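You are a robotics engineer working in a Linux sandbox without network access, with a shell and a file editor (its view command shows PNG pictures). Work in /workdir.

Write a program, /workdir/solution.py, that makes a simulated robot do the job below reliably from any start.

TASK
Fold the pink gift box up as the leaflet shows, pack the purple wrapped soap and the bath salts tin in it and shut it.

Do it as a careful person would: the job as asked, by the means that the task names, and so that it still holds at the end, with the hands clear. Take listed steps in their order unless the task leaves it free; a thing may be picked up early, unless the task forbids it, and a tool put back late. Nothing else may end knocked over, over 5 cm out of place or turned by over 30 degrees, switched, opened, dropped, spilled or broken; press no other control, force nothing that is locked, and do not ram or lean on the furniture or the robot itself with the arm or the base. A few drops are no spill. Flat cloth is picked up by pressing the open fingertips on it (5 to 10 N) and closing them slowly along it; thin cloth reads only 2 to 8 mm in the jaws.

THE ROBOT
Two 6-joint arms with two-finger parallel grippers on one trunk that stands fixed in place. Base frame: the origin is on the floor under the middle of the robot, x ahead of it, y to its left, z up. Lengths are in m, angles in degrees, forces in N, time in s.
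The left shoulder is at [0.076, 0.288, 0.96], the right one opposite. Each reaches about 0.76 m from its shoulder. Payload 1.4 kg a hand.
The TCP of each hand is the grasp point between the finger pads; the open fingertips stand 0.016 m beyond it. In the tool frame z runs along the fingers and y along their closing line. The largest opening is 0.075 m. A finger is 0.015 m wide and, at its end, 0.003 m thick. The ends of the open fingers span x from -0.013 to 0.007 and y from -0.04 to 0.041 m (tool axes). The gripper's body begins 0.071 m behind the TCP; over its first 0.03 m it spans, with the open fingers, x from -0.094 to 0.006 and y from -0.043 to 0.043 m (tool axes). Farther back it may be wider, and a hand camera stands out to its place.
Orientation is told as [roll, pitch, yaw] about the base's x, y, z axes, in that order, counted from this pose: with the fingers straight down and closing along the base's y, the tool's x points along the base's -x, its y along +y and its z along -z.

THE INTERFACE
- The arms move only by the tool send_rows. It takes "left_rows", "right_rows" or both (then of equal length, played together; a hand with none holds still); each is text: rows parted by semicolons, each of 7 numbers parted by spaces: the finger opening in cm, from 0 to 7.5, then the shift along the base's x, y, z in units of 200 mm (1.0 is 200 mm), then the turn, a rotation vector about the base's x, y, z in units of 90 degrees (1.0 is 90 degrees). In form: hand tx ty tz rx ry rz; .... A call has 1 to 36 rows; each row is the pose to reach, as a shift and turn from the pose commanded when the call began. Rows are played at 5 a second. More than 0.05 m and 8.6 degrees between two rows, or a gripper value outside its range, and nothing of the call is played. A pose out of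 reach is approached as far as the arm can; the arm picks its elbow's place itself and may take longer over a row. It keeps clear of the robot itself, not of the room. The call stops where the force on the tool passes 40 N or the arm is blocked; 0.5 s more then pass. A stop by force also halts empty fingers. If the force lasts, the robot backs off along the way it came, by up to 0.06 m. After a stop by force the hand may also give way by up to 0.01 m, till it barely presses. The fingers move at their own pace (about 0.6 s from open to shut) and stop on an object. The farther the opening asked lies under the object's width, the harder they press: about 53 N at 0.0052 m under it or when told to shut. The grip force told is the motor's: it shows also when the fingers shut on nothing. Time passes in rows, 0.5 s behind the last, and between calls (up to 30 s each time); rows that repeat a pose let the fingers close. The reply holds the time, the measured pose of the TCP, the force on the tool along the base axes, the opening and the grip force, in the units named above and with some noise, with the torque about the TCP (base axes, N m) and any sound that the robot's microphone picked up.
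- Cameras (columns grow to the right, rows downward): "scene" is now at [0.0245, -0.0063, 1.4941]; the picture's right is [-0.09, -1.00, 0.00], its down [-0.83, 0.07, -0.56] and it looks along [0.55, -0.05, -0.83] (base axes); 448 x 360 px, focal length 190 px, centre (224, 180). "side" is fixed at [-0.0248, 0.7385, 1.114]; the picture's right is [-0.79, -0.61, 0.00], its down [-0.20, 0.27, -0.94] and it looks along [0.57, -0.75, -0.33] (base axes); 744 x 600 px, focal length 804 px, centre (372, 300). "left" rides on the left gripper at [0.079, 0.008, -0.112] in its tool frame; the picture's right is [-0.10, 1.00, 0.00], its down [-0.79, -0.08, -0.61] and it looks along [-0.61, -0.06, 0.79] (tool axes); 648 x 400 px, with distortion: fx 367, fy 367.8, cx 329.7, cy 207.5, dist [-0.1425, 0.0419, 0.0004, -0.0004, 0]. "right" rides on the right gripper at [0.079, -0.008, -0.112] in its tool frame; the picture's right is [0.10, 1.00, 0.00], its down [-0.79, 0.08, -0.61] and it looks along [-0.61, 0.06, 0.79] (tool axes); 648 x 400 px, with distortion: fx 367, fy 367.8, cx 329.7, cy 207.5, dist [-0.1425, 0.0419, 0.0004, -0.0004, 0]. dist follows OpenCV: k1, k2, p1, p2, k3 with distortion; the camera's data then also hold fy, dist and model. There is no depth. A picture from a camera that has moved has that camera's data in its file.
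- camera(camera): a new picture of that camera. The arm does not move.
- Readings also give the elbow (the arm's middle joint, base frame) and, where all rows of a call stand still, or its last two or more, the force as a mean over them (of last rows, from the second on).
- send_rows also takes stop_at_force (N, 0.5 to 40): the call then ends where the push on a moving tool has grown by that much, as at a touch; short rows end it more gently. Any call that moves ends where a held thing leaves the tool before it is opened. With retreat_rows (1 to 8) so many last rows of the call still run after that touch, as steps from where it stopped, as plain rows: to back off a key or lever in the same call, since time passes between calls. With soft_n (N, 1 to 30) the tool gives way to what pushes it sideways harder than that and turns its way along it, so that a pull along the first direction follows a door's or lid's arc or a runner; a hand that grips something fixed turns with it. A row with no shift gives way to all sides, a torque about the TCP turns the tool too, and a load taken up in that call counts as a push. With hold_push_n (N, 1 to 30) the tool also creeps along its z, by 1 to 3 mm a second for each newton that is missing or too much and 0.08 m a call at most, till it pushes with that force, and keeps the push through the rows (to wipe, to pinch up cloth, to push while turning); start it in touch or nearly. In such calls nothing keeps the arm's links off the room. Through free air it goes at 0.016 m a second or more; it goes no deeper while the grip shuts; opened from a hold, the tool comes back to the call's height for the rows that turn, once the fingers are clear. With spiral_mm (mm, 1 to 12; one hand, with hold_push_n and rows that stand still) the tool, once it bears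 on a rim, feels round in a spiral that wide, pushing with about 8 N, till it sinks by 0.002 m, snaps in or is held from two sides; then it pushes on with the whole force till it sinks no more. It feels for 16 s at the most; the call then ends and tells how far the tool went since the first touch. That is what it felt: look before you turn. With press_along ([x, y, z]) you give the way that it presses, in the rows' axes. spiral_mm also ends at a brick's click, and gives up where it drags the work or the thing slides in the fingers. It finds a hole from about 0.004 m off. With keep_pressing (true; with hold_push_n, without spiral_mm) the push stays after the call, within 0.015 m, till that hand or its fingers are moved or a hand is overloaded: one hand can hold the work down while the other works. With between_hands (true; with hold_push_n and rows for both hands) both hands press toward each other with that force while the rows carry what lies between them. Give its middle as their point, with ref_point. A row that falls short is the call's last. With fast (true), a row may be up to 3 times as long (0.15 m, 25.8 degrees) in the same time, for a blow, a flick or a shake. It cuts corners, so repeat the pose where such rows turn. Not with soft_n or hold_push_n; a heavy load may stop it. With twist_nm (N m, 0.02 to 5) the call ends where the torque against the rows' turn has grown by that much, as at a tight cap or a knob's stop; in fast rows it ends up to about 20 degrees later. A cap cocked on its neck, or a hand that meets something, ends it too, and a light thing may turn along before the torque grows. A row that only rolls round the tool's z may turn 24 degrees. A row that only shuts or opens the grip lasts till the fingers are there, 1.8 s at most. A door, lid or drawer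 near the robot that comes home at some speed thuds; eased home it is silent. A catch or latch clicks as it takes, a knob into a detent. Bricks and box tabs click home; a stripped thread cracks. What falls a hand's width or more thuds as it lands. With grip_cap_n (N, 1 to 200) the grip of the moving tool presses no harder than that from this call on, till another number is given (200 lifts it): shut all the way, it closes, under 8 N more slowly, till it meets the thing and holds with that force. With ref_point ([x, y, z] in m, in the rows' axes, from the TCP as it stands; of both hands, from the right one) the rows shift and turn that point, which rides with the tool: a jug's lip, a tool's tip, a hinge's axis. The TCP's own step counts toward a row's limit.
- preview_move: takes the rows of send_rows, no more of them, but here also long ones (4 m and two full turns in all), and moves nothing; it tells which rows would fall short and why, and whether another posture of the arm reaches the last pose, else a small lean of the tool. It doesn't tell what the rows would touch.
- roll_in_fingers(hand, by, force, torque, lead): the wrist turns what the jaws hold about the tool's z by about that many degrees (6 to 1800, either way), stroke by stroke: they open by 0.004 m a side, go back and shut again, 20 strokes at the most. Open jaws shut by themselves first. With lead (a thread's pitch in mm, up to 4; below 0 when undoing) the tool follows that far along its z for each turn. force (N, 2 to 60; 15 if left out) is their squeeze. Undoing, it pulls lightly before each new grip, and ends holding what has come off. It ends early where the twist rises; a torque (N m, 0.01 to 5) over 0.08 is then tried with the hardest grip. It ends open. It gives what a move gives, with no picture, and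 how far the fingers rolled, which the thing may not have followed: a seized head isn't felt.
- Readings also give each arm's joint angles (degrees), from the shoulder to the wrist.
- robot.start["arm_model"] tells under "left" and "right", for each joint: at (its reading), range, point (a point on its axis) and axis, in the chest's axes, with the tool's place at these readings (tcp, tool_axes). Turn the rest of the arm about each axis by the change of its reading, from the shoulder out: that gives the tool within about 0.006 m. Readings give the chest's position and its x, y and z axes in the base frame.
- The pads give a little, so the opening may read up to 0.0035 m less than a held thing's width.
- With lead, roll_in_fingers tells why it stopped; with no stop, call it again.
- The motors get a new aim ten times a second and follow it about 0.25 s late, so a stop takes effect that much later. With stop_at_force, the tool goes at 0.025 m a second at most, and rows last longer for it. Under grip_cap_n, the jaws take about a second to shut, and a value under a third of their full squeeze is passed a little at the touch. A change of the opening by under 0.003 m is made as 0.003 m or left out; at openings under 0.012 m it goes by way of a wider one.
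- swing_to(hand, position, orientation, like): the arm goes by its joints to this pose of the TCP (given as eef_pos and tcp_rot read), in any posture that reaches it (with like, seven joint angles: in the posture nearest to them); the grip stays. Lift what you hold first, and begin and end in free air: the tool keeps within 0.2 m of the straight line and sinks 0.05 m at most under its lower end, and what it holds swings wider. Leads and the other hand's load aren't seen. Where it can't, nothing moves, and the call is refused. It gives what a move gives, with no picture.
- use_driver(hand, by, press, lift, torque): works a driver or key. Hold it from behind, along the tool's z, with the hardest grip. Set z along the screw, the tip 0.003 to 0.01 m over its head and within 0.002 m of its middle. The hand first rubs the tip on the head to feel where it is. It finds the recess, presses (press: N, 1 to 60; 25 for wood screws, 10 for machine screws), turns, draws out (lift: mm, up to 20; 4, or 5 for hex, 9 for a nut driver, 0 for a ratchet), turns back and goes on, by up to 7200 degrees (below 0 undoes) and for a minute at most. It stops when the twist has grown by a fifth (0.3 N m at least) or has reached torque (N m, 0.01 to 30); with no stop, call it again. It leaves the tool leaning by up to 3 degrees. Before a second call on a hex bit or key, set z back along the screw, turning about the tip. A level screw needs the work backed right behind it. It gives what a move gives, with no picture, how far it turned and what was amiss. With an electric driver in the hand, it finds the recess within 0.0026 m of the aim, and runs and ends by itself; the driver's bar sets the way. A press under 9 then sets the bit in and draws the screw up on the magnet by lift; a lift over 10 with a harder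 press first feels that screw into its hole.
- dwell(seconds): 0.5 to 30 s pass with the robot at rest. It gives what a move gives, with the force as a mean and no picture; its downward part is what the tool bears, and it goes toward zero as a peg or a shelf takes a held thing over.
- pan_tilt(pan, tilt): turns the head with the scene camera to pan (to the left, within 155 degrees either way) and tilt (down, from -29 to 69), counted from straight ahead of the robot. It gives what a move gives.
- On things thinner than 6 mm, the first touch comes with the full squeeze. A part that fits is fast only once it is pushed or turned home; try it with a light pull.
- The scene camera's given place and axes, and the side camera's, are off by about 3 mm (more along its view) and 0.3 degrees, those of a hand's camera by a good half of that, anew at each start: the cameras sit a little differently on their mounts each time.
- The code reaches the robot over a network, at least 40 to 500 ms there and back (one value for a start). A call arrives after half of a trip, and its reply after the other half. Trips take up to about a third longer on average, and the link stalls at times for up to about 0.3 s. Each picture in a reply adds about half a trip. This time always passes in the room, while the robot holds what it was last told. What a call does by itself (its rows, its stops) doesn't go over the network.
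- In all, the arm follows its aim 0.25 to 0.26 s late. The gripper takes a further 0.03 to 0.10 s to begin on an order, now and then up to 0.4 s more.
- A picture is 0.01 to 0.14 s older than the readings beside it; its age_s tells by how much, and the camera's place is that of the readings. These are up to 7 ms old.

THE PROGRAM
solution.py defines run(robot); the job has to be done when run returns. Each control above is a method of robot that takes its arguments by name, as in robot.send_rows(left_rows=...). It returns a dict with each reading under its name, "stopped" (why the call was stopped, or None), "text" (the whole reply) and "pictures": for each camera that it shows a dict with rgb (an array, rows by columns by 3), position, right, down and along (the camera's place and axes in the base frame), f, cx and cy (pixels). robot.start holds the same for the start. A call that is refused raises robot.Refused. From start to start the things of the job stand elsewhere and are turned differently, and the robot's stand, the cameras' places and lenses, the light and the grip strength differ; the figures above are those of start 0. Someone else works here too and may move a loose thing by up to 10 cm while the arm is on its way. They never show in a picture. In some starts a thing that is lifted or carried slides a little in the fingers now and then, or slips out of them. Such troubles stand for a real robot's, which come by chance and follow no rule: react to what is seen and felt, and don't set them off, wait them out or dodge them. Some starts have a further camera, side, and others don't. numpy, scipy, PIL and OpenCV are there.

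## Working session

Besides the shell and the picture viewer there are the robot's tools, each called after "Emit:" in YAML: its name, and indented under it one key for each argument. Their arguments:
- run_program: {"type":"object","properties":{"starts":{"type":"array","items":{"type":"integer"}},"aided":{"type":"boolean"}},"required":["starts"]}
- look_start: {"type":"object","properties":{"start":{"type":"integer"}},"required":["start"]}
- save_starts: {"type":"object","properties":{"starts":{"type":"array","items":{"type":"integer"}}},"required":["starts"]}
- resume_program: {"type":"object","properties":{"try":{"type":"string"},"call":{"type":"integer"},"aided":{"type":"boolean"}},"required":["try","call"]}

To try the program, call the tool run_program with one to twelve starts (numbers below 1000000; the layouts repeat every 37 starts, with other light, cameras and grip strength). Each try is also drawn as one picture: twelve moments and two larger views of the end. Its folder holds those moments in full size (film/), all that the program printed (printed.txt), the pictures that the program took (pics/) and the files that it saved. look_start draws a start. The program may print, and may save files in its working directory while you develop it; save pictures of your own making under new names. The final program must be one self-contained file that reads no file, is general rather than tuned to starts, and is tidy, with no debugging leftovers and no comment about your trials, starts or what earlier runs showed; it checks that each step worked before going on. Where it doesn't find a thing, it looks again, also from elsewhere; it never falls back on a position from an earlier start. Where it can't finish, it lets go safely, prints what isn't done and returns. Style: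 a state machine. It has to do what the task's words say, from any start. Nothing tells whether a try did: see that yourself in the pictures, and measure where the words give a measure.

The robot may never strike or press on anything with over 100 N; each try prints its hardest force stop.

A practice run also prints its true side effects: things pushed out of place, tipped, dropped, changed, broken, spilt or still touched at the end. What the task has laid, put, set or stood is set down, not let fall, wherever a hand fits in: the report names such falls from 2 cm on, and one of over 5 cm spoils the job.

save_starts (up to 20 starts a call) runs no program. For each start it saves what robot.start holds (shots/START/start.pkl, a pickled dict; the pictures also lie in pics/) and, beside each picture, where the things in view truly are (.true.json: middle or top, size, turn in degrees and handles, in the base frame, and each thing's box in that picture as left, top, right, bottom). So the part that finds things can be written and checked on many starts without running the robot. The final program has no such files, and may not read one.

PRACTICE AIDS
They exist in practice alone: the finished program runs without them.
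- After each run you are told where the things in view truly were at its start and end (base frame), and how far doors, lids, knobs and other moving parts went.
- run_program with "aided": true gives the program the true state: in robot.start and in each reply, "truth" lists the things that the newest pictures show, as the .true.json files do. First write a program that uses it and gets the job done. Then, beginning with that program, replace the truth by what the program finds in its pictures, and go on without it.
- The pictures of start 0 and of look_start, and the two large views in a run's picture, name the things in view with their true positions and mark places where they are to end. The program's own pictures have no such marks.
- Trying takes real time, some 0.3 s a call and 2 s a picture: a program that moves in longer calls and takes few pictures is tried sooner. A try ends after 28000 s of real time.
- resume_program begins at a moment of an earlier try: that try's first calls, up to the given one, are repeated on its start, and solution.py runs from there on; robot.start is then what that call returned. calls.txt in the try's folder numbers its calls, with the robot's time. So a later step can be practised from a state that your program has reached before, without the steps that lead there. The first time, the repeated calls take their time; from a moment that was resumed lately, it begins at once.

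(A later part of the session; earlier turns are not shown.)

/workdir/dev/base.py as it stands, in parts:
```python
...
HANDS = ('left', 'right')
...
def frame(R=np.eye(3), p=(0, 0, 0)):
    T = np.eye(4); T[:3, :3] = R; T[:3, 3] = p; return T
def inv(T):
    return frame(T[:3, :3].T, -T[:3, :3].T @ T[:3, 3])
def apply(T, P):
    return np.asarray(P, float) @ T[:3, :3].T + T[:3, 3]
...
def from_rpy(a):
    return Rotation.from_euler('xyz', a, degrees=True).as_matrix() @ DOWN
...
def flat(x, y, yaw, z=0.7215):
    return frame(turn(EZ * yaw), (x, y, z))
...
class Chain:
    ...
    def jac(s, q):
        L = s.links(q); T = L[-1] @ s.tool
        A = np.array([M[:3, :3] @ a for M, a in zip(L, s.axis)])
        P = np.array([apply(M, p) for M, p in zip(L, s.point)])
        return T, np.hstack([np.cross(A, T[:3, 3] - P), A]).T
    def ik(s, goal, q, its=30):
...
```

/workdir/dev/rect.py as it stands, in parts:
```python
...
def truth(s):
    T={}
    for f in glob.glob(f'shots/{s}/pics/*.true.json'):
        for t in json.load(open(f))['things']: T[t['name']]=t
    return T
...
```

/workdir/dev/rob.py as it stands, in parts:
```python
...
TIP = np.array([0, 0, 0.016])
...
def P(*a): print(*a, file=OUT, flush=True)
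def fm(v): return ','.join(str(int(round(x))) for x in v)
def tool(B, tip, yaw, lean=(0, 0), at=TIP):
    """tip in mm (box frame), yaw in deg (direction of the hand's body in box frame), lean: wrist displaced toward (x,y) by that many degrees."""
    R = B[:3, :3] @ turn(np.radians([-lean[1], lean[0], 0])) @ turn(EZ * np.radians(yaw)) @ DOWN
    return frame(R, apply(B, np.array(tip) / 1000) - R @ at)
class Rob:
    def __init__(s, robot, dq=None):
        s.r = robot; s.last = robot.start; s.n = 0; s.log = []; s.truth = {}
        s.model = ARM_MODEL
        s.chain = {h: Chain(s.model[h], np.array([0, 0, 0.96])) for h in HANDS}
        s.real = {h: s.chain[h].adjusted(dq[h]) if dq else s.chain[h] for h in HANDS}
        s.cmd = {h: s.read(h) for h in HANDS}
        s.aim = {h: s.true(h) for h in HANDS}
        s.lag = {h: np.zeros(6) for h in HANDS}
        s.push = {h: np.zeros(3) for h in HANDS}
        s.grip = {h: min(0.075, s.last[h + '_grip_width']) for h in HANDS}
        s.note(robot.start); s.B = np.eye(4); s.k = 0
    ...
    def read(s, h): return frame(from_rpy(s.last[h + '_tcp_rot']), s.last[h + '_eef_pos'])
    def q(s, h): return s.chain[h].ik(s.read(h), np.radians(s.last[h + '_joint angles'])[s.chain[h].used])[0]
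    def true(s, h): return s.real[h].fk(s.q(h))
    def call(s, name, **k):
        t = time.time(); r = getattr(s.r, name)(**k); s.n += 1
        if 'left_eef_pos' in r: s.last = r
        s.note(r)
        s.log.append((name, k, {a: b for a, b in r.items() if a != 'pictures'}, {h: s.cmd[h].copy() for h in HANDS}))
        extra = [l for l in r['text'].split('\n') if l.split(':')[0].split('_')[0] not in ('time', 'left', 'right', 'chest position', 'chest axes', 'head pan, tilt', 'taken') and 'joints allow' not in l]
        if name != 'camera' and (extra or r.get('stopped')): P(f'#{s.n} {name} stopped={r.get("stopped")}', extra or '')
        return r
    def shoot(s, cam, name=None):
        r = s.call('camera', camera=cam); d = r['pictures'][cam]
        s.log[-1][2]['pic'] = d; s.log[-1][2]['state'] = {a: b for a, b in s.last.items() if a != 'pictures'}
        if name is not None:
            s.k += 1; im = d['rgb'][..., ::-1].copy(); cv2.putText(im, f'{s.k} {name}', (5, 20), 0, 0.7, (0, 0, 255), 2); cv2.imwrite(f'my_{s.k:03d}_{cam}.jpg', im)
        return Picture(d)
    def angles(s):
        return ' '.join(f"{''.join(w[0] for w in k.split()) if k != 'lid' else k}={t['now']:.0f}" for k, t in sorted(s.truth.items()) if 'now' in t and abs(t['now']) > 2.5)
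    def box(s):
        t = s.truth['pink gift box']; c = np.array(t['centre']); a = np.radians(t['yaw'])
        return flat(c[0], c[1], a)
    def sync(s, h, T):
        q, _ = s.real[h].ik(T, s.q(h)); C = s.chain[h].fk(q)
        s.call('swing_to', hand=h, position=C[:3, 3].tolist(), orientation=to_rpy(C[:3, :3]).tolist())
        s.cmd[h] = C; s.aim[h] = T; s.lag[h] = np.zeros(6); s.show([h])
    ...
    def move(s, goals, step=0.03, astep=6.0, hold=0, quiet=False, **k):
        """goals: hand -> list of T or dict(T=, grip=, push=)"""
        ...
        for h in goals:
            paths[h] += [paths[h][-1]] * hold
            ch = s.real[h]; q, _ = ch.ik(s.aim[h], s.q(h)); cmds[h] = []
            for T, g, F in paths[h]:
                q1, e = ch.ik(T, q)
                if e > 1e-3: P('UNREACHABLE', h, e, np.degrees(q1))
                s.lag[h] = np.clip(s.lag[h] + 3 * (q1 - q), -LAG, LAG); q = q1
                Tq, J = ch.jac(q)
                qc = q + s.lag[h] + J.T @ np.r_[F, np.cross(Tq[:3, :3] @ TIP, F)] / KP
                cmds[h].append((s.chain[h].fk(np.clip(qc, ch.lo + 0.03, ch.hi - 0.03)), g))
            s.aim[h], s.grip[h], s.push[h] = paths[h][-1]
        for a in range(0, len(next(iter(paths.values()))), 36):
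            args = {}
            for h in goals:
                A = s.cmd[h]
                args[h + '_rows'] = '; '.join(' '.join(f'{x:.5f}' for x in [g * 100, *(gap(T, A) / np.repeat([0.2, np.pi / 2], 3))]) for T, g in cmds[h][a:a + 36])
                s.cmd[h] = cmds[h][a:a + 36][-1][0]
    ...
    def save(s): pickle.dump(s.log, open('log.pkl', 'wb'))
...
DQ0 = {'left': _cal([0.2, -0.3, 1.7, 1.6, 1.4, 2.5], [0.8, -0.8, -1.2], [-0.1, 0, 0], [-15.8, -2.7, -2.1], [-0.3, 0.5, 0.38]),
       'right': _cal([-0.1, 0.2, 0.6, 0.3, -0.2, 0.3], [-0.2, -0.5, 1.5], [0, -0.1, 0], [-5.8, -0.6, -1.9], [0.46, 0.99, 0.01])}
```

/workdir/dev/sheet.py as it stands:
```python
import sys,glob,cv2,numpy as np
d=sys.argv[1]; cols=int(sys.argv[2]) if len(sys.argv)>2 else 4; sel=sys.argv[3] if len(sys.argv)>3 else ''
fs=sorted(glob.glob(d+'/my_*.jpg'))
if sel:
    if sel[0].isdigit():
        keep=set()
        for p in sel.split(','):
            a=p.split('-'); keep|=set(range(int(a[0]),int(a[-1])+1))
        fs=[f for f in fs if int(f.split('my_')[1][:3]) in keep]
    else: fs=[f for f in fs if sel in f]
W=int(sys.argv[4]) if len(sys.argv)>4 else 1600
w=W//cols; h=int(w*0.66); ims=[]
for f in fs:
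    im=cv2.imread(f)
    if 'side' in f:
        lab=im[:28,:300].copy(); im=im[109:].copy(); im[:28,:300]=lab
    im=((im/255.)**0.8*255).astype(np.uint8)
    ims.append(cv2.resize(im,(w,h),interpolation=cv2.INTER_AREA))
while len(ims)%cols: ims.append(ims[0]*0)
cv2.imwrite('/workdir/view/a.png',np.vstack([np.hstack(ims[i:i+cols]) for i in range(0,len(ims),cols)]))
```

```bash
cd /workdir; cat > dev/e9.py <<'EOF'
def run(robot):
    b = Rob(robot, DQ0); B = b.B = flat(0.4622, 0.098, np.radians(-13.6))
    L = lambda *g, **k: b.move({'left': list(g)}, **k)
    R = lambda *g, **k: b.move({'right': list(g)}, **k)
    F = lambda *f: B[:3, :3] @ np.array(f, float)
    b.sync('left', tool(B, (-110, 60, 120), -60, (0, 0)))
    b.sync('right', frame(from_rpy([0, 0, 20]), (0.36, -0.15, 0.85)))
    b.shoot('side')
    R(dict(T=tool(B, (30, -45, 15), 20, (0, -30)), grip=0.0), quiet=True)
    R(tool(B, (30, -45, 1.5), 20, (0, -30)), step=0.005, quiet=True)
    R(dict(push=F(0, 0, -22)))
    w = 0.03; at = TIP + [0, -w / 2, 0]
    t = lambda x, z, y=55: tool(B, (x, y, z), -90, (-15, 0), at)
    now = lambda: apply(inv(B), apply(b.true('left'), at)) * 1000
    for attempt in range(3):
        L(dict(T=t(-137, 40), grip=w), t(-137, 10))
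        L(t(-136, -1 - attempt), step=0.003, hold=2)
        p = now(); z0 = p[2]; P('table at', p, b.last['left_force'])
        for x in (-130, -122, -114):
            L(t(x, -1 - attempt), step=0.003, hold=1, quiet=True); P(x, now().round(1), b.last['left_force'])
        x0 = now()[0]
        if x0 < -128: break
    arc = lambda a, r=51: t(x0 + 51 - r * np.cos(np.radians(a)), z0 + r * np.sin(np.radians(a)))
    L(dict(T=arc(0), push=F(5, 0, -3)), step=0.002); P(now().round(1), b.last['left_force'])
    for a in (0, 6, 12, 20, 30, 40):
        L(dict(T=arc(a), push=F(5 * np.cos(np.radians(a)), 0, -4 * np.sin(np.radians(a)))), step=0.003, quiet=True)
        b.shoot('side'); P(a, now().round(1), b.angles(), b.last['left_force'])
    b.shoot('side', 'lift')
    L(dict(T=arc(45, 45), push=F(1, 0, 0)), step=0.003)
    L(dict(T=t(-104, 25), push=F(0, 0, 0)), step=0.003)
    for x in (-104, -85, -73, -60, -45):
        L(t(x, 25 if x < -50 else 22), step=0.004, hold=3, quiet=True)
        b.shoot('side', f'x{x}'); P('held', now().round(1), b.angles(), b.last['left_force'])
        L(t(-145, 6), step=0.01, quiet=True); b.shoot('side'); P('free', b.angles()); b.call('dwell', seconds=3)
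        b.shoot('side', f'free'); P('free 3 s', b.angles())
        L(t(-120, 6), t(-105, 22), step=0.005, quiet=True)
    L(t(-145, 10), step=0.01)
    for i in range(2): b.call('dwell', seconds=20); b.shoot('side'); P(b.angles())
    b.save()
EOF
cat dev/base.py dev/armmodel.py dev/rob.py dev/e9.py > solution.py
```

```text
(no output)
```

Emit:
run_program:
  starts: [0]
  aided: true

```text
start 0: the program ran to its end; ended at 138 s after 67 calls; force stops 0; side effects: wj gift is still touched; picture: runs/014_start0/film.png
truly, at the start (base frame, m): pink gift box middle [0.462, 0.098, 0.721], turned -14.0 degrees; purple wrapped soap middle [0.556, -0.25, 0.734], turned -80.0 degrees; pink gift box inside top [0.463, 0.1, 0.723], turned -14.0 degrees; bath salts tin middle [0.47, -0.258, 0.734], turned -84.0 degrees; pink gift box left side middle [0.358, 0.124, 0.721], turned to -0.0 degrees (shut 90.0, open 0.0); pink gift box left front ear middle [0.335, 0.029, 0.721], turned to -0.0 degrees (shut 90.0, open 0.0); pink gift box front wall middle [0.439, 0.004, 0.721], turned to -0.0 degrees (shut 90.0, open 0.0); pink gift box left back ear middle [0.381, 0.218, 0.721], turned to 0.0 degrees (shut 90.0, open 0.0); pink gift box wall top middle [0.432, -0.024, 0.721], turned to -0.0 degrees (shut 90.0, open 0.0); pink gift box inner wall middle [0.426, -0.052, 0.721], turned to -0.0 degrees (shut 90.0, open 0.0); pink gift box back wall middle [0.485, 0.193, 0.721], turned to -0.0 degrees (shut 90.0, open 0.0); pink gift box right side middle [0.566, 0.073, 0.721], turned to -0.0 degrees (shut 90.0, open 0.0); pink gift box right front ear middle [0.543, -0.021, 0.721], turned to -0.0 degrees (shut 90.0, open 0.0); pink gift box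 left lid wing middle [0.414, 0.308, 0.721], turned to 0.0 degrees (shut 90.0, open 0.0); pink gift box lid middle [0.507, 0.282, 0.721], turned to 0.0 degrees (shut 90.0, open 0.0); pink gift box right back ear middle [0.589, 0.167, 0.721], turned to 0.0 degrees (shut 90.0, open 0.0)
truly, at the end (base frame, m): pink gift box middle [0.462, 0.099, 0.721], turned -14.0 degrees; purple wrapped soap middle [0.556, -0.25, 0.734], turned -80.0 degrees; pink gift box inside top [0.463, 0.1, 0.723], turned -14.0 degrees; bath salts tin middle [0.47, -0.258, 0.734], turned -84.0 degrees; pink gift box front wall middle [0.439, 0.004, 0.721], turned to 0.0 degrees (shut 90.0, open 0.0); pink gift box left back ear middle [0.381, 0.218, 0.722], turned to 0.0 degrees (shut 90.0, open 0.0); pink gift box left side middle [0.358, 0.124, 0.722], turned to 0.4 degrees (shut 90.0, open 0.0); pink gift box wall top middle [0.432, -0.024, 0.722], turned to -0.0 degrees (shut 90.0, open 0.0); pink gift box right front ear middle [0.543, -0.021, 0.721], turned to 0.0 degrees (shut 90.0, open 0.0); pink gift box right side middle [0.566, 0.073, 0.721], turned to 0.0 degrees (shut 90.0, open 0.0); pink gift box inner wall middle [0.426, -0.052, 0.722], turned to -0.0 degrees (shut 90.0, open 0.0); pink gift box back wall middle [0.485, 0.193, 0.721], turned to 0.0 degrees (shut 90.0, open 0.0); pink gift box left lid wing middle [0.414, 0.308, 0.722], turned to -0.0 degrees (shut 90.0, open 0.0); pink gift box left front ear middle [0.335, 0.029, 0.722], turned to 0.0 degrees (shut 90.0, open 0.0); pink gift box right back ear middle [0.589, 0.167, 0.721], turned to 0.0 degrees (shut 90.0, open 0.0); pink gift box lid middle [0.507, 0.283, 0.721], turned to -0.0 degrees (shut 90.0, open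 0.0)
truly, parts that move: pink gift box left side turns from 90 (shut) to 0 (open) degrees: -0 at the start, -0 to 4.8 on the way, 0.4 at the end; pink gift box left front ear turns from 90 (shut) to 0 (open) degrees: -0 at the start, -0 to -0 on the way, 0 at the end; pink gift box front wall turns from 90 (shut) to 0 (open) degrees: -0 at the start, -0 to -0 on the way, 0 at the end; pink gift box left back ear turns from 90 (shut) to 0 (open) degrees: 0 at the start, 0 to 0 on the way, 0 at the end; pink gift box wall top turns from 90 (shut) to 0 (open) degrees: -0 at the start, -0 to -0 on the way, -0 at the end; pink gift box inner wall turns from 90 (shut) to 0 (open) degrees: -0 at the start, -0 to -0 on the way, -0 at the end; pink gift box back wall turns from 90 (shut) to 0 (open) degrees: -0 at the start, -0 to -0 on the way, 0 at the end; pink gift box right side turns from 90 (shut) to 0 (open) degrees: -0 at the start, -0 to -0 on the way, 0 at the end
```

```bash
cd /workdir; d=$(ls -d runs/* | tail -1); cat $d/out.txt; python3 dev/sheet.py $d 4
```

```text
#1 |l -110,59,118 e 0,-1,-2 F 2,-2,0 w75 |  | 0,0,-1 -14 
#2 |r -37,-264,118 e 5,1,5 F -1,-2,1 w75 |  | 0,0,-1 -14 
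#6 |r 29,-47,-4 e -1,-2,-6 F 0,-1,22 w0 |  | 0,0,-1 -14 
#7 |l -125,56,13 e -3,1,-1 F 0,0,2 w30 |  | 0,0,-1 -14 
#8 |l -126,57,3 e -4,2,0 F -2,1,4 w30 |  | 0,0,-1 -14 
table at [-140.3008   56.5455   -0.5762] [-1.7, 1.3, 4.4]
-130 [-139.4   58.3   -0.6] [-4.5, 1.1, 6.3]
-122 [-139.    58.5   -0.7] [-6.2, 0.8, 7.9]
-114 [-138.5   58.8   -1. ] [-5.9, 0.3, 10.1]
#12 |l -118,56,5 e 6,1,2 F -1,0,0 w31 |  | 0,0,-1 -14 
[-132.4   55.7    1. ] [-0.6, 0.6, -0.3]
0 [-131.8   55.8    1.4]  [-1.0, 1.0, -2.3]
6 [-131.9   55.8    5.4] ls=5 [-2.3, 2.0, -3.3]
12 [-103.3   46.9   24.3]  [-2.0, 0.6, -0.3]
20 [-98.5  45.9  29. ]  [-0.8, 0.6, -1.4]
30 [-100.    47.3   34.9]  [-0.3, -0.9, -2.6]
40 [-101.5   48.1   39.2]  [-1.3, 0.1, -0.9]
#26 |l -98,52,37 e 7,-3,2 F -2,0,2 w30 |  | 0,0,-1 -14 
#27 |l -90,54,28 e 0,-1,-1 F -4,0,2 w30 |  | 0,0,-1 -14 
held [-104.3   54.4   23.9]  [-1.9, 0.9, 0.6]
free 
free 3 s 
held [-85.4  54.6  23.1]  [-2.1, 0.8, 0.5]
free 
free 3 s 
held [-74.3  54.1  24.1]  [-2.3, 0.7, 0.5]
free 
free 3 s 
held [-61.7  55.   23.7]  [-2.5, 1.2, 1.1]
free 
free 3 s 
held [-47.1  55.   21. ]  [-2.9, 0.7, 0.9]
free 
free 3 s 
#63 |l -131,57,14 e 0,2,0 F 3,0,-2 w30 |  | 0,1,-1 -14 
```

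```bash
cd /workdir; cat > dev/e7.py <<'EOF'
def run(robot):
    b = Rob(robot, DQ0); B = b.B = flat(0.4622, 0.098, np.radians(-13.6))
    L = lambda *g, **k: b.move({'left': list(g)}, **k)
    R = lambda *g, **k: b.move({'right': list(g)}, **k)
    F = lambda *f: B[:3, :3] @ np.array(f, float)
    b.sync('left', tool(B, (-110, 60, 120), -60, (0, 0)))
    b.shoot('side')
    def t(x, z, roll, w, y=0): return tool(B, (x, y, z), -90, (roll, 0), TIP + [0, w / 2, 0])
    now = lambda s=1: apply(inv(B), apply(b.true('left'), TIP + [0, s * b.last['left_grip_width'] / 2, 0])) * 1000
    def state(n): b.shoot('side', n); P(n, 'in', now(1).round(1), 'out', now(-1).round(1), b.angles(), b.last['left_force'], b.last['left_grip_width'], b.last['left_grip_force'], fm(apply(inv(B), b.truth['pink gift box']['centre']) * 1000))
    L(dict(T=t(-62, 60, -2, .075), grip=.075), t(-62, 12, -2, .075), quiet=True)
    L(t(-62, 1.5, -2, .075), step=0.004, hold=2, quiet=True)
    L(dict(push=F(0, 0, -10)), hold=2, quiet=True)
    b.shoot('left', 'down'); state('down')
    L(dict(T=t(-62, 1.5, -2, .070), grip=0), hold=8, grip_cap_n=5, quiet=True)
    b.shoot('left', 'pinch'); state('pinch')
    if b.last['left_grip_width'] < 0.05: return
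    for roll in (2, 6, 12, 18):
        w = b.last['left_grip_width']; x = now()[0]
        L(t(x, 1.5, roll, w), astep=2, hold=1, quiet=True)
        state(f'roll{roll}')
        if b.last['left_grip_width'] < 0.04: break
    L(dict(grip=.075), hold=3, quiet=True)
    state('open')
    L(dict(push=F(0, 0, 0)), t(-70, 30, 15, .075), t(-70, 90, 0, .075), quiet=True)
    state('free')
    b.call('dwell', seconds=10); state('free')
    b.save()
EOF
cat dev/base.py dev/armmodel.py dev/rob.py dev/e7.py > solution.py
```

```text
(no output)
```

Emit:
run_program:
  starts: [0]
  aided: true

```text
start 0: the program ran to its end; ended at 32 s after 22 calls; force stops 0; side effects: none; picture: runs/015_start0/film.png
truly, at the start (base frame, m): pink gift box middle [0.462, 0.098, 0.721], turned -14.0 degrees; purple wrapped soap middle [0.556, -0.25, 0.734], turned -80.0 degrees; pink gift box inside top [0.463, 0.1, 0.723], turned -14.0 degrees; bath salts tin middle [0.47, -0.258, 0.734], turned -84.0 degrees; pink gift box left side middle [0.358, 0.124, 0.721], turned to -0.0 degrees (shut 90.0, open 0.0); pink gift box left front ear middle [0.335, 0.029, 0.721], turned to -0.0 degrees (shut 90.0, open 0.0); pink gift box front wall middle [0.439, 0.004, 0.721], turned to -0.0 degrees (shut 90.0, open 0.0); pink gift box left back ear middle [0.381, 0.218, 0.721], turned to 0.0 degrees (shut 90.0, open 0.0); pink gift box wall top middle [0.432, -0.024, 0.721], turned to -0.0 degrees (shut 90.0, open 0.0); pink gift box inner wall middle [0.426, -0.052, 0.721], turned to -0.0 degrees (shut 90.0, open 0.0); pink gift box back wall middle [0.485, 0.193, 0.721], turned to -0.0 degrees (shut 90.0, open 0.0); pink gift box right side middle [0.566, 0.073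, 0.721], turned to -0.0 degrees (shut 90.0, open 0.0); pink gift box right front ear middle [0.543, -0.021, 0.721], turned to -0.0 degrees (shut 90.0, open 0.0); pink gift box left lid wing middle [0.414, 0.308, 0.721], turned to 0.0 degrees (shut 90.0, open 0.0); pink gift box lid middle [0.507, 0.282, 0.721], turned to 0.0 degrees (shut 90.0, open 0.0); pink gift box right back ear middle [0.589, 0.167, 0.721], turned to 0.0 degrees (shut 90.0, open 0.0)
truly, at the end (base frame, m): pink gift box middle [0.457, 0.097, 0.722], turned -14.0 degrees; purple wrapped soap middle [0.556, -0.25, 0.734], turned -80.0 degrees; pink gift box inside top [0.458, 0.099, 0.723], turned -14.0 degrees; bath salts tin middle [0.47, -0.258, 0.734], turned -84.0 degrees; pink gift box left side middle [0.353, 0.123, 0.722], turned to 0.0 degrees (shut 90.0, open 0.0); pink gift box left back ear middle [0.377, 0.217, 0.722], turned to 0.0 degrees (shut 90.0, open 0.0); pink gift box left front ear middle [0.33, 0.028, 0.722], turned to 0.0 degrees (shut 90.0, open 0.0); pink gift box back wall middle [0.481, 0.192, 0.722], turned to -0.0 degrees (shut 90.0, open 0.0); pink gift box front wall middle [0.434, 0.003, 0.722], turned to 0.0 degrees (shut 90.0, open 0.0); pink gift box wall top middle [0.427, -0.025, 0.722], turned to -0.0 degrees (shut 90.0, open 0.0); pink gift box inner wall middle [0.42, -0.053, 0.722], turned to 0.0 degrees (shut 90.0, open 0.0); pink gift box left lid wing middle [0.41, 0.307, 0.722], turned to 0.0 degrees (shut 90.0, open 0.0); pink gift box right side middle [0.561, 0.071, 0.722], turned to 0.0 degrees (shut 90.0, open 0.0); pink gift box lid middle [0.503, 0.281, 0.721], turned to -0.0 degrees (shut 90.0, open 0.0); pink gift box right back ear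 middle [0.584, 0.165, 0.722], turned to 0.0 degrees (shut 90.0, open 0.0); pink gift box right front ear middle [0.537, -0.023, 0.722], turned to 0.0 degrees (shut 90.0, open 0.0)
truly, parts that move: pink gift box left side turns from 90 (shut) to 0 (open) degrees: -0 at the start, -0 to 5.2 on the way, 0 at the end; pink gift box left front ear turns from 90 (shut) to 0 (open) degrees: -0 at the start, -0 to -0 on the way, 0 at the end; pink gift box front wall turns from 90 (shut) to 0 (open) degrees: -0 at the start, -0 to -0 on the way, 0 at the end; pink gift box left back ear turns from 90 (shut) to 0 (open) degrees: 0 at the start, 0 to 0 on the way, 0 at the end; pink gift box wall top turns from 90 (shut) to 0 (open) degrees: -0 at the start, -0 to -0 on the way, -0 at the end; pink gift box inner wall turns from 90 (shut) to 0 (open) degrees: -0 at the start, -0 to -0 on the way, 0 at the end; pink gift box back wall turns from 90 (shut) to 0 (open) degrees: -0 at the start, -0 to -0 on the way, -0 at the end; pink gift box right side turns from 90 (shut) to 0 (open) degrees: -0 at the start, -0 to -0 on the way, 0 at the end
```

```bash
cd /workdir; d=$(ls -d runs/* | tail -1); cat $d/out.txt; python3 dev/sheet.py $d 4
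```

```text
#1 |l -110,59,118 e 0,-1,-2 F 2,-2,0 w75 |  | 0,0,-1 -14 
down in [-64.1   0.7   0.5] out [-138.9    0.6   -2. ]  [-2.0, -0.3, 12.4] 0.0749 0.0 0,0,-1
pinch in [-65.4   2.6   0.5] out [-135.     2.3   -1.7]  [-3.7, 2.3, 9.7] 0.0696 4.9 0,0,-1
roll2 in [-64.9   2.3   0.4] out [-134.5    2.1    2.5] ls=5 [-2.8, 1.0, 9.9] 0.0696 4.1 0,0,-1
roll6 in [-67.4   0.4   0.7] out [-120.7    0.5    5.2]  [-0.3, 1.7, 5.0] 0.0535 0.5 -3,-1,-1
roll12 in [-70.7  -0.6   1.1] out [-99.   -0.5   6.2]  [0.0, -0.1, 10.1] 0.0287 0.0 -5,-2,-1
open in [-69.5  -0.2   0.9] out [-140.9   -0.5   20. ]  [-1.7, -0.7, 12.5] 0.0739 0.1 -5,-2,-1
free in [-69.7   0.   90. ] out [-144.3    0.2   90.2]  [3.0, -1.1, 0.0] 0.0746 0.1 -5,-2,0
free in [-70.3  -0.3  89.9] out [-144.9   -0.2   90.1]  [2.0, -1.1, 0.3] 0.0746 0.0 -5,-2,0
```

```bash
cd /workdir; python3 - <<'EOF'
s=open('dev/rob.py').read()
s=s.replace("np.cross(Tq[:3, :3] @ TIP, F)","np.cross(Tq[:3, :3] @ s.at[h], F)")
s=s.replace("        s.push = {h: np.zeros(3) for h in HANDS}\n","        s.push = {h: np.zeros(3) for h in HANDS}; s.at = {h: TIP for h in HANDS}\n")
open('dev/rob.py','w').write(s)
EOF
cat > dev/e7.py <<'EOF'
def run(robot):
    b = Rob(robot, DQ0); B = b.B = flat(0.4622, 0.098, np.radians(-13.6))
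    L = lambda *g, **k: b.move({'left': list(g)}, **k)
    R = lambda *g, **k: b.move({'right': list(g)}, **k)
    F = lambda *f: B[:3, :3] @ np.array(f, float)
    b.sync('left', tool(B, (-110, 60, 120), -60, (0, 0)))
    b.shoot('side')
    def t(x, z, roll, w, y=0): return tool(B, (x, y, z), -90, (roll, 0), TIP + [0, w / 2, 0])
    now = lambda s=1: apply(inv(B), apply(b.true('left'), TIP + [0, s * b.last['left_grip_width'] / 2, 0])) * 1000
    def state(n): b.shoot('side', n); P(n, 'in', now(1).round(1), 'out', now(-1).round(1), b.angles(), b.last['left_force'], b.last['left_grip_width'], b.last['left_grip_force'], fm(apply(inv(B), b.truth['pink gift box']['centre']) * 1000))
    b.at['left'] = TIP + [0, 0.03, 0]
    L(dict(T=t(-62, 60, -2, .075), grip=.075), t(-62, 12, -2, .075), quiet=True)
    L(t(-62, 1.5, -2, .075), step=0.004, hold=2, quiet=True)
    L(dict(push=F(0, 0, -24)), hold=2, quiet=True)
    b.shoot('left', 'down'); state('down')
    L(dict(T=t(-62, 1.5, -2, .070), grip=0), hold=8, grip_cap_n=14, quiet=True)
    b.shoot('left', 'pinch'); state('pinch')
    if b.last['left_grip_width'] < 0.05: return
    for roll in (1, 4, 8, 13, 18):
        w = b.last['left_grip_width']
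        L(t(-62, 1.5, roll, w), astep=2, hold=0, quiet=True)
        state(f'roll{roll}')
        if b.last['left_grip_width'] < 0.04: break
    L(dict(grip=.075), hold=3, quiet=True)
    state('open')
    L(dict(push=F(0, 0, 0)), t(-70, 30, 15, .075), t(-70, 90, 0, .075), quiet=True)
    state('free')
    b.call('dwell', seconds=10); state('free')
    b.save()
EOF
cat dev/base.py dev/armmodel.py dev/rob.py dev/e7.py > solution.py
```

```text
(no output)
```

Emit:
run_program:
  starts: [0]
  aided: true

```text
start 0: the program ran to its end; ended at 37 s after 26 calls; force stops 0; side effects: none; picture: runs/016_start0/film.png
truly, at the start (base frame, m): pink gift box middle [0.462, 0.098, 0.721], turned -14.0 degrees; purple wrapped soap middle [0.556, -0.25, 0.734], turned -80.0 degrees; pink gift box inside top [0.463, 0.1, 0.723], turned -14.0 degrees; bath salts tin middle [0.47, -0.258, 0.734], turned -84.0 degrees; pink gift box left side middle [0.358, 0.124, 0.721], turned to -0.0 degrees (shut 90.0, open 0.0); pink gift box left front ear middle [0.335, 0.029, 0.721], turned to -0.0 degrees (shut 90.0, open 0.0); pink gift box front wall middle [0.439, 0.004, 0.721], turned to -0.0 degrees (shut 90.0, open 0.0); pink gift box left back ear middle [0.381, 0.218, 0.721], turned to 0.0 degrees (shut 90.0, open 0.0); pink gift box wall top middle [0.432, -0.024, 0.721], turned to -0.0 degrees (shut 90.0, open 0.0); pink gift box inner wall middle [0.426, -0.052, 0.721], turned to -0.0 degrees (shut 90.0, open 0.0); pink gift box back wall middle [0.485, 0.193, 0.721], turned to -0.0 degrees (shut 90.0, open 0.0); pink gift box right side middle [0.566, 0.073, 0.721], turned to -0.0 degrees (shut 90.0, open 0.0); pink gift box right front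 ear middle [0.543, -0.021, 0.721], turned to -0.0 degrees (shut 90.0, open 0.0); pink gift box left lid wing middle [0.414, 0.308, 0.721], turned to 0.0 degrees (shut 90.0, open 0.0); pink gift box lid middle [0.507, 0.282, 0.721], turned to 0.0 degrees (shut 90.0, open 0.0); pink gift box right back ear middle [0.589, 0.167, 0.721], turned to 0.0 degrees (shut 90.0, open 0.0)
truly, at the end (base frame, m): pink gift box middle [0.457, 0.098, 0.722], turned -14.0 degrees; purple wrapped soap middle [0.556, -0.25, 0.734], turned -80.0 degrees; pink gift box inside top [0.458, 0.1, 0.723], turned -14.0 degrees; bath salts tin middle [0.47, -0.258, 0.734], turned -84.0 degrees; pink gift box left side middle [0.353, 0.124, 0.722], turned to 2.2 degrees (shut 90.0, open 0.0); pink gift box left back ear middle [0.377, 0.218, 0.722], turned to 0.0 degrees (shut 90.0, open 0.0); pink gift box left front ear middle [0.33, 0.029, 0.722], turned to 0.0 degrees (shut 90.0, open 0.0); pink gift box front wall middle [0.434, 0.004, 0.722], turned to 0.0 degrees (shut 90.0, open 0.0); pink gift box back wall middle [0.481, 0.192, 0.721], turned to -0.0 degrees (shut 90.0, open 0.0); pink gift box wall top middle [0.427, -0.024, 0.722], turned to -0.0 degrees (shut 90.0, open 0.0); pink gift box inner wall middle [0.42, -0.052, 0.722], turned to 0.0 degrees (shut 90.0, open 0.0); pink gift box left lid wing middle [0.41, 0.308, 0.722], turned to 0.0 degrees (shut 90.0, open 0.0); pink gift box right side middle [0.561, 0.072, 0.722], turned to 0.0 degrees (shut 90.0, open 0.0); pink gift box lid middle [0.503, 0.282, 0.721], turned to 0.0 degrees (shut 90.0, open 0.0); pink gift box right back ear middle [0.584, 0.166, 0.722], turned to 0.0 degrees (shut 90.0, open 0.0); pink gift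 box right front ear middle [0.537, -0.023, 0.722], turned to 0.0 degrees (shut 90.0, open 0.0)
truly, parts that move: pink gift box left side turns from 90 (shut) to 0 (open) degrees: -0 at the start, -0 to 14 on the way, 2.2 at the end; pink gift box left front ear turns from 90 (shut) to 0 (open) degrees: -0 at the start, -0 to -0 on the way, 0 at the end; pink gift box front wall turns from 90 (shut) to 0 (open) degrees: -0 at the start, -0 to -0 on the way, 0 at the end; pink gift box left back ear turns from 90 (shut) to 0 (open) degrees: 0 at the start, 0 to 0 on the way, 0 at the end; pink gift box wall top turns from 90 (shut) to 0 (open) degrees: -0 at the start, -0 to -0 on the way, -0 at the end; pink gift box inner wall turns from 90 (shut) to 0 (open) degrees: -0 at the start, -0 to -0 on the way, 0 at the end; pink gift box back wall turns from 90 (shut) to 0 (open) degrees: -0 at the start, -0 to -0 on the way, -0 at the end; pink gift box right side turns from 90 (shut) to 0 (open) degrees: -0 at the start, -0 to -0 on the way, 0 at the end
```

```bash
cd /workdir; d=$(ls -d runs/* | tail -1); cat $d/out.txt; python3 dev/sheet.py $d 4
```

```text
#1 |l -110,59,118 e 0,-1,-2 F 4,-2,0 w75 |  | 0,0,-1 -14 
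down in [-69.1   0.3  -3.2] out [-144.     0.5   -4.3]  [-1.4, -0.1, 24.4] 0.0749 0.0 0,0,-1
pinch in [-67.2   1.5  -2.2] out [-137.5    1.3   -3.3]  [-2.4, 0.9, 22.4] 0.0703 15.1 0,0,-1
roll1 in [-66.7   1.5  -2.1] out [-136.6    1.4   -0.2] ls=4 [-1.7, 0.0, 22.7] 0.07 14.5 0,0,-1
roll4 in [-65.3   1.2  -2. ] out [-135.1    1.2    3.7] ls=8 [-2.8, 0.5, 22.0] 0.07 13.3 0,0,-1
roll8 in [-64.5   1.2  -1.7] out [-133.4    1.1    8.5] ls=14 [-3.1, 0.6, 21.7] 0.0696 10.4 0,0,-1
roll13 in [-64.4   0.8  -1.5] out [-116.4    1.1    9.6]  [-1.7, 0.6, 21.3] 0.0531 0.0 -1,0,-1
roll18 in [-68.5  -2.6  -1.2] out [-68.5  -2.6  -1.2]  [2.7, -0.8, 19.3] 0.0 37.1 -5,-1,-1
open in [-67.9  -1.2  -1.5] out [-136.4   -0.8   26.2]  [0.1, -1.5, 25.1] 0.0739 0.0 -5,-1,-1
free in [-69.4  -0.1  90.6] out [-144.3   -0.1   90.6]  [3.7, -2.5, -0.5] 0.0749 0.0 -5,-1,0
free in [-70.3  -0.   90.3] out [-145.2    0.1   90.3]  [1.5, -1.7, -1.0] 0.0749 0.0 -5,-1,0
```

```bash
cd /workdir; cat > dev/e10.py <<'EOF'
import os
def run(robot):
    b = Rob(robot, DQ0); B = b.B = flat(0.4622, 0.098, np.radians(-13.6))
    L = lambda *g, **k: b.move({'left': list(g)}, **{'quiet': True, **k})
    R = lambda *g, **k: b.move({'right': list(g)}, **{'quiet': True, **k})
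    F = lambda *f: B[:3, :3] @ np.array(f, float)
    b.sync('left', tool(B, (-110, 60, 120), -60, (0, 0)))
    b.shoot('side')
    def t(x, z, roll, w, y=0): return tool(B, (x, y, z), -90, (roll, 0), TIP + [0, w / 2, 0])
    now = lambda s=1: apply(inv(B), apply(b.true('left'), TIP + [0, s * b.last['left_grip_width'] / 2, 0])) * 1000
    def state(n, pic=True): b.shoot('side', n if pic else None); P(n, 'in', now(1).round(1), 'out', now(-1).round(1), b.angles(), b.last['left_force'], b.last['left_grip_width'], b.last['left_grip_force'], fm(apply(inv(B), b.truth['pink gift box']['centre']) * 1000))
    b.at['left'] = TIP + [0, 0.03, 0]
    L(dict(T=t(-60, 60, -2, .075), grip=.075), t(-60, 12, -2, .075))
    L(t(-60, 1.5, -2, .075), step=0.004, hold=2)
    L(dict(push=F(0, 0, -20)), hold=2)
    L(dict(T=t(-62, 1.5, -2, .070), grip=0.067), hold=3)
    state('pinch')
    for roll, w in ((4, .067), (9, .064), (14, .064), (19, .061)):
        L(dict(T=t(-62 - (70 - w * 1000) / 2, 1.5, roll, w + .002), grip=w), astep=2)
        state(f'roll{roll}')
    L(dict(grip=.075), hold=3)
    state('open')
    L(dict(push=F(0, 0, 0)), t(-70, 30, 15, .075), t(-70, 90, 0, .075))
    state('free')
    b.at['left'] = TIP
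    c = b.truth['pink gift box']['centre']; B = b.B = flat(c[0], c[1], np.radians(-13.6))
    b.sync('right', frame(from_rpy([0, 0, 20]), (0.36, -0.15, 0.85)))
    R(dict(T=tool(B, (30, -45, 15), 20, (0, -30)), grip=0.0))
    R(tool(B, (30, -45, 1.5), 20, (0, -30)), step=0.005)
    R(dict(push=F(0, 0, -22)))
    w = 0.04; at = TIP + [0, -w / 2, 0]
    t = lambda x, z, l=35, y=55: tool(B, (x, y, z), -90, (-l, 0), at)
    L(dict(T=t(-145, 60), grip=w), t(-145, 10)); L(t(-143, 0.5), step=0.003, hold=2); state('low')
    L(t(-122, 1), step=0.003); state('under')
    for x, z, l in ((-118, 12, 35), (-110, 20, 30), (-100, 22, 20), (-88, 22, 15), (-78, 22, 10), (-66, 25, 10), (-50, 25, 10)):
        L(t(x, z, l), step=0.003, hold=2); state(f'held {x} {z}')
        L(t(x - 25, z - 8, l), step=0.005, hold=2); state('free', False)
        L(t(x - 8, z, l), step=0.005)
    L(t(-145, 10, 10), step=0.01)
    for i in range(2): b.call('dwell', seconds=20); state('rest')
    b.save()
EOF
cat dev/base.py dev/armmodel.py dev/rob.py dev/e10.py > solution.py
```

```text
(no output)
```

Emit:
run_program:
  starts: [0]
  aided: true

```text
start 0: the program ran to its end; ended at 126 s after 68 calls; force stops 0; side effects: wj gift is still touched; picture: runs/017_start0/film.png
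truly, at the start (base frame, m): pink gift box middle [0.462, 0.098, 0.721], turned -14.0 degrees; purple wrapped soap middle [0.556, -0.25, 0.734], turned -80.0 degrees; pink gift box inside top [0.463, 0.1, 0.723], turned -14.0 degrees; bath salts tin middle [0.47, -0.258, 0.734], turned -84.0 degrees; pink gift box left side middle [0.358, 0.124, 0.721], turned to -0.0 degrees (shut 90.0, open 0.0); pink gift box left front ear middle [0.335, 0.029, 0.721], turned to -0.0 degrees (shut 90.0, open 0.0); pink gift box front wall middle [0.439, 0.004, 0.721], turned to -0.0 degrees (shut 90.0, open 0.0); pink gift box left back ear middle [0.381, 0.218, 0.721], turned to 0.0 degrees (shut 90.0, open 0.0); pink gift box wall top middle [0.432, -0.024, 0.721], turned to -0.0 degrees (shut 90.0, open 0.0); pink gift box inner wall middle [0.426, -0.052, 0.721], turned to -0.0 degrees (shut 90.0, open 0.0); pink gift box back wall middle [0.485, 0.193, 0.721], turned to -0.0 degrees (shut 90.0, open 0.0); pink gift box right side middle [0.566, 0.073, 0.721], turned to -0.0 degrees (shut 90.0, open 0.0); pink gift box right front ear middle [0.543, -0.021, 0.721], turned to -0.0 degrees (shut 90.0, open 0.0); pink gift box left lid wing middle [0.414, 0.308, 0.721], turned to 0.0 degrees (shut 90.0, open 0.0); pink gift box lid middle [0.507, 0.282, 0.721], turned to 0.0 degrees (shut 90.0, open 0.0); pink gift box right back ear middle [0.589, 0.167, 0.721], turned to 0.0 degrees (shut 90.0, open 0.0)
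truly, at the end (base frame, m): pink gift box middle [0.462, 0.098, 0.721], turned -14.0 degrees; purple wrapped soap middle [0.556, -0.25, 0.734], turned -80.0 degrees; pink gift box inside top [0.463, 0.1, 0.723], turned -14.0 degrees; bath salts tin middle [0.47, -0.258, 0.734], turned -84.0 degrees; pink gift box left back ear middle [0.381, 0.217, 0.722], turned to 0.0 degrees (shut 90.0, open 0.0); pink gift box front wall middle [0.439, 0.004, 0.722], turned to 0.0 degrees (shut 90.0, open 0.0); pink gift box left side middle [0.358, 0.123, 0.722], turned to 0.1 degrees (shut 90.0, open 0.0); pink gift box wall top middle [0.433, -0.024, 0.722], turned to -0.0 degrees (shut 90.0, open 0.0); pink gift box right front ear middle [0.543, -0.021, 0.721], turned to 0.0 degrees (shut 90.0, open 0.0); pink gift box right side middle [0.566, 0.073, 0.721], turned to 0.0 degrees (shut 90.0, open 0.0); pink gift box inner wall middle [0.426, -0.052, 0.722], turned to -0.0 degrees (shut 90.0, open 0.0); pink gift box back wall middle [0.485, 0.193, 0.722], turned to 0.0 degrees (shut 90.0, open 0.0); pink gift box left lid wing middle [0.414, 0.308, 0.722], turned to 0.0 degrees (shut 90.0, open 0.0); pink gift box left front ear middle [0.335, 0.029, 0.722], turned to -0.0 degrees (shut 90.0, open 0.0); pink gift box right back ear middle [0.589, 0.167, 0.722], turned to 0.0 degrees (shut 90.0, open 0.0); pink gift box lid middle [0.506, 0.282, 0.722], turned to -0.0 degrees (shut 90.0, open 0.0)
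truly, parts that move: pink gift box left side turns from 90 (shut) to 0 (open) degrees: -0 at the start, -0 to 8.3 on the way, 0.1 at the end; pink gift box left front ear turns from 90 (shut) to 0 (open) degrees: -0 at the start, -0 to -0 on the way, -0 at the end; pink gift box front wall turns from 90 (shut) to 0 (open) degrees: -0 at the start, -0 to -0 on the way, 0 at the end; pink gift box left back ear turns from 90 (shut) to 0 (open) degrees: 0 at the start, 0 to 0 on the way, 0 at the end; pink gift box wall top turns from 90 (shut) to 0 (open) degrees: -0 at the start, -0 to -0 on the way, -0 at the end; pink gift box inner wall turns from 90 (shut) to 0 (open) degrees: -0 at the start, -0 to -0 on the way, -0 at the end; pink gift box back wall turns from 90 (shut) to 0 (open) degrees: -0 at the start, -0 to -0 on the way, 0 at the end; pink gift box right side turns from 90 (shut) to 0 (open) degrees: -0 at the start, -0 to -0 on the way, 0 at the end
```

```bash
cd /workdir; d=$(ls -d runs/* | tail -1); cat $d/out.txt; python3 dev/sheet.py $d 4
```

```text
#1 |l -110,59,118 e 0,-1,-2 F 3,-2,1 w75 |  | 0,0,-1 -14 
pinch in [-67.6   0.7  -1.6] out [-136.6    0.5   -2.9]  [-0.5, -0.1, 20.4] 0.069 11.4 0,0,-1
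roll4 in [-66.6   1.4  -1.2] out [-135.     1.     4.1] ls=8 [-2.1, 1.4, 18.2] 0.0686 10.4 0,0,-1
roll9 in [-67.9   1.3  -1.2] out [-130.5    0.9    9.2]  [-2.6, 1.3, 18.9] 0.0634 0.0 0,0,-1
roll14 in [-67.1   1.2  -0.9] out [-128.7    0.8   14.1]  [-2.9, 2.1, 20.1] 0.0634 0.2 0,0,-1
roll19 in [-66.5   1.2  -0.7] out [-123.1    1.    18.3]  [-3.1, 1.2, 19.8] 0.0597 0.0 0,0,-1
open in [-66.1   1.3  -0.6] out [-135.5    1.    24.8]  [-0.2, -0.3, 20.5] 0.0739 0.1 0,0,-1
free in [-69.5   1.   90.1] out [-144.1    1.    89.9]  [3.4, -1.2, -0.3] 0.0746 0.1 0,0,0
#20 |r -36,-264,118 e 5,1,5 F 1,0,1 w75 |  | 0,0,0 -14 
low in [-111.2   56.1   24.1] out [-143.8   56.2    1.5]  [-4.1, -0.4, 7.9] 0.0396 0.1 0,0,-1
under in [-109.    56.1   21.7] out [-142.5   57.4    0.7]  [-20.3, -0.2, 28.7] 0.0396 0.0 0,0,-1
held -118 12 in [-87.1  55.5  32.7] out [-119.9   55.6   10.5]  [-0.1, -0.9, -1.7] 0.0396 0.0 0,0,-1
free in [-112.8   57.4   24.6] out [-145.4   57.6    2.1]  [0.8, -0.2, 0.4] 0.0396 0.1 0,0,-1
held -110 20 in [-74.6  53.5  40.9] out [-108.7   53.5   20.9]  [-0.6, -0.6, -1.1] 0.0396 0.1 0,0,-1
free in [-100.6   56.    32.2] out [-134.8   56.1   12.3]  [2.7, 0.0, -0.8] 0.0396 0.1 0,0,-1
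held -100 22 in [-64.1  54.6  34.3] out [-101.4   54.7   20.8]  [-1.9, 0.7, 0.9] 0.0396 0.0 0,0,-1
free in [-88.6  55.6  27.5] out [-125.8   55.8   13.9]  [1.7, -0.4, -1.3] 0.0396 0.2 0,0,-1
held -88 22 in [-51.1  54.5  30.6] out [-89.4  54.6  20.6]  [-2.4, 1.5, 1.6] 0.0396 0.1 0,0,-1
free in [-74.9  55.4  23.8] out [-113.1   55.4   13.6]  [3.4, -1.2, -1.4] 0.0396 0.1 0,0,-1
held -78 22 in [-40.2  54.4  27.4] out [-79.2  54.4  20.7]  [-0.9, 0.7, 0.9] 0.0396 0.0 0,0,-1
free in [-64.5  55.   21. ] out [-103.5   55.    14.2]  [3.0, -0.5, 0.3] 0.0396 0.1 0,0,-1
held -66 25 in [-28.1  55.1  29.8] out [-67.1  55.2  23. ]  [-2.5, 0.8, -0.7] 0.0396 0.0 0,0,-1
free in [-52.   56.2  23.5] out [-91.   56.1  16.7]  [1.8, -0.7, -1.1] 0.0396 0.0 0,0,-1
held -50 25 in [-11.9  54.3  30.1] out [-50.9  54.4  23.4]  [-3.0, 0.6, 0.3] 0.0396 0.1 0,0,-1
free in [-36.3  55.4  23.3] out [-75.3  55.3  16.5]  [2.5, 0.1, -1.2] 0.0396 0.1 0,0,-1
rest in [-107.    55.    16.8] out [-146.    55.2    9.8]  [1.3, -0.7, -0.2] 0.0396 0.0 0,0,-1
rest in [-107.2   55.    17. ] out [-146.2   55.2   10. ]  [0.6, -0.4, -0.9] 0.0396 0.1 0,0,-1
```

```bash
cd /workdir; cat > dev/e11.py <<'EOF'
def run(robot):
    b = Rob(robot, DQ0); B = b.B = flat(0.4622, 0.098, np.radians(-13.6))
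    L = lambda *g, **k: b.move({'left': list(g)}, **{'quiet': True, **k})
    R = lambda *g, **k: b.move({'right': list(g)}, **{'quiet': True, **k})
    F = lambda *f: B[:3, :3] @ np.array(f, float)
    b.sync('left', tool(B, (0, 40, 120), 0, (0, 0)))
    b.shoot('side')
    now = lambda s=1: apply(inv(B), apply(b.true('left'), TIP + [0, s * b.last['left_grip_width'] / 2, 0])) * 1000
    def state(n, pic=True):
        b.shoot('side', n if pic else None); q = b.q('left'); T, J = b.real['left'].jac(q); qc = b.chain['left'].ik(b.cmd['left'], q)[0]
        P(n, 'out', now(-1).round(1), b.angles(), 'F', B[:3, :3].T @ b.last['left_force'], 'dq', np.degrees(qc - q - b.lag['left']).round(2), fm(apply(inv(B), b.truth['pink gift box']['centre']) * 1000), b.truth['pink gift box']['yaw'])
    L(tool(B, (0, 40, 10), 0)); L(tool(B, (0, 40, 1), 0), step=0.004); L(dict(push=F(0, 0, -5))); state('press')
    L(tool(B, (-75, 40, 1), 0), step=0.008); state('drag')
    L(dict(push=F(0, 0, 0)), tool(B, (-75, 40, 90), 0), tool(B, (-130, 60, 100), -90))
    b.shoot('side'); B = b.B = b.box(); b.shoot('left', 'look')
    b.sync('right', frame(from_rpy([0, 0, 20]), (0.36, -0.15, 0.85)))
    R(dict(T=tool(B, (40, -45, 15), 30, (10, -30)), grip=0.0))
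    R(tool(B, (40, -45, 1.5), 30, (10, -30)), step=0.005)
    R(dict(push=F(0, 0, -22)))
    w = 0.05; at = TIP + [0, -w / 2, 0]
    t = lambda x, z, l=30, y=45: tool(B, (x, y, z), -90, (-l, 0), at)
    L(dict(T=t(-150, 60), grip=w), t(-150, 10)); L(t(-145, -14), step=0.005, hold=2); state('low')
    L(t(-124, -14), step=0.003); state('under')
    for x, z, l in ((-121, -8, 30), (-118, -2, 30), (-115, 4, 30), (-112, 10, 30), (-107, 16, 30), (-100, 22, 20), (-88, 22, 15), (-78, 22, 10), (-66, 25, 10), (-50, 25, 10)):
        L(t(x, z, l), step=0.003, hold=2); state(f'held {x} {z}')
        if z > 0:
            L(t(x - 25, z - 12, l), step=0.005, hold=2); state('free', False)
            L(t(x - 10, z - 5, l), step=0.005)
    L(t(-145, 10, 10), step=0.01)
    for i in range(2): b.call('dwell', seconds=20); state('rest')
    b.save()
EOF
cat dev/base.py dev/armmodel.py dev/rob.py dev/e11.py > solution.py
```

```text
(no output)
```

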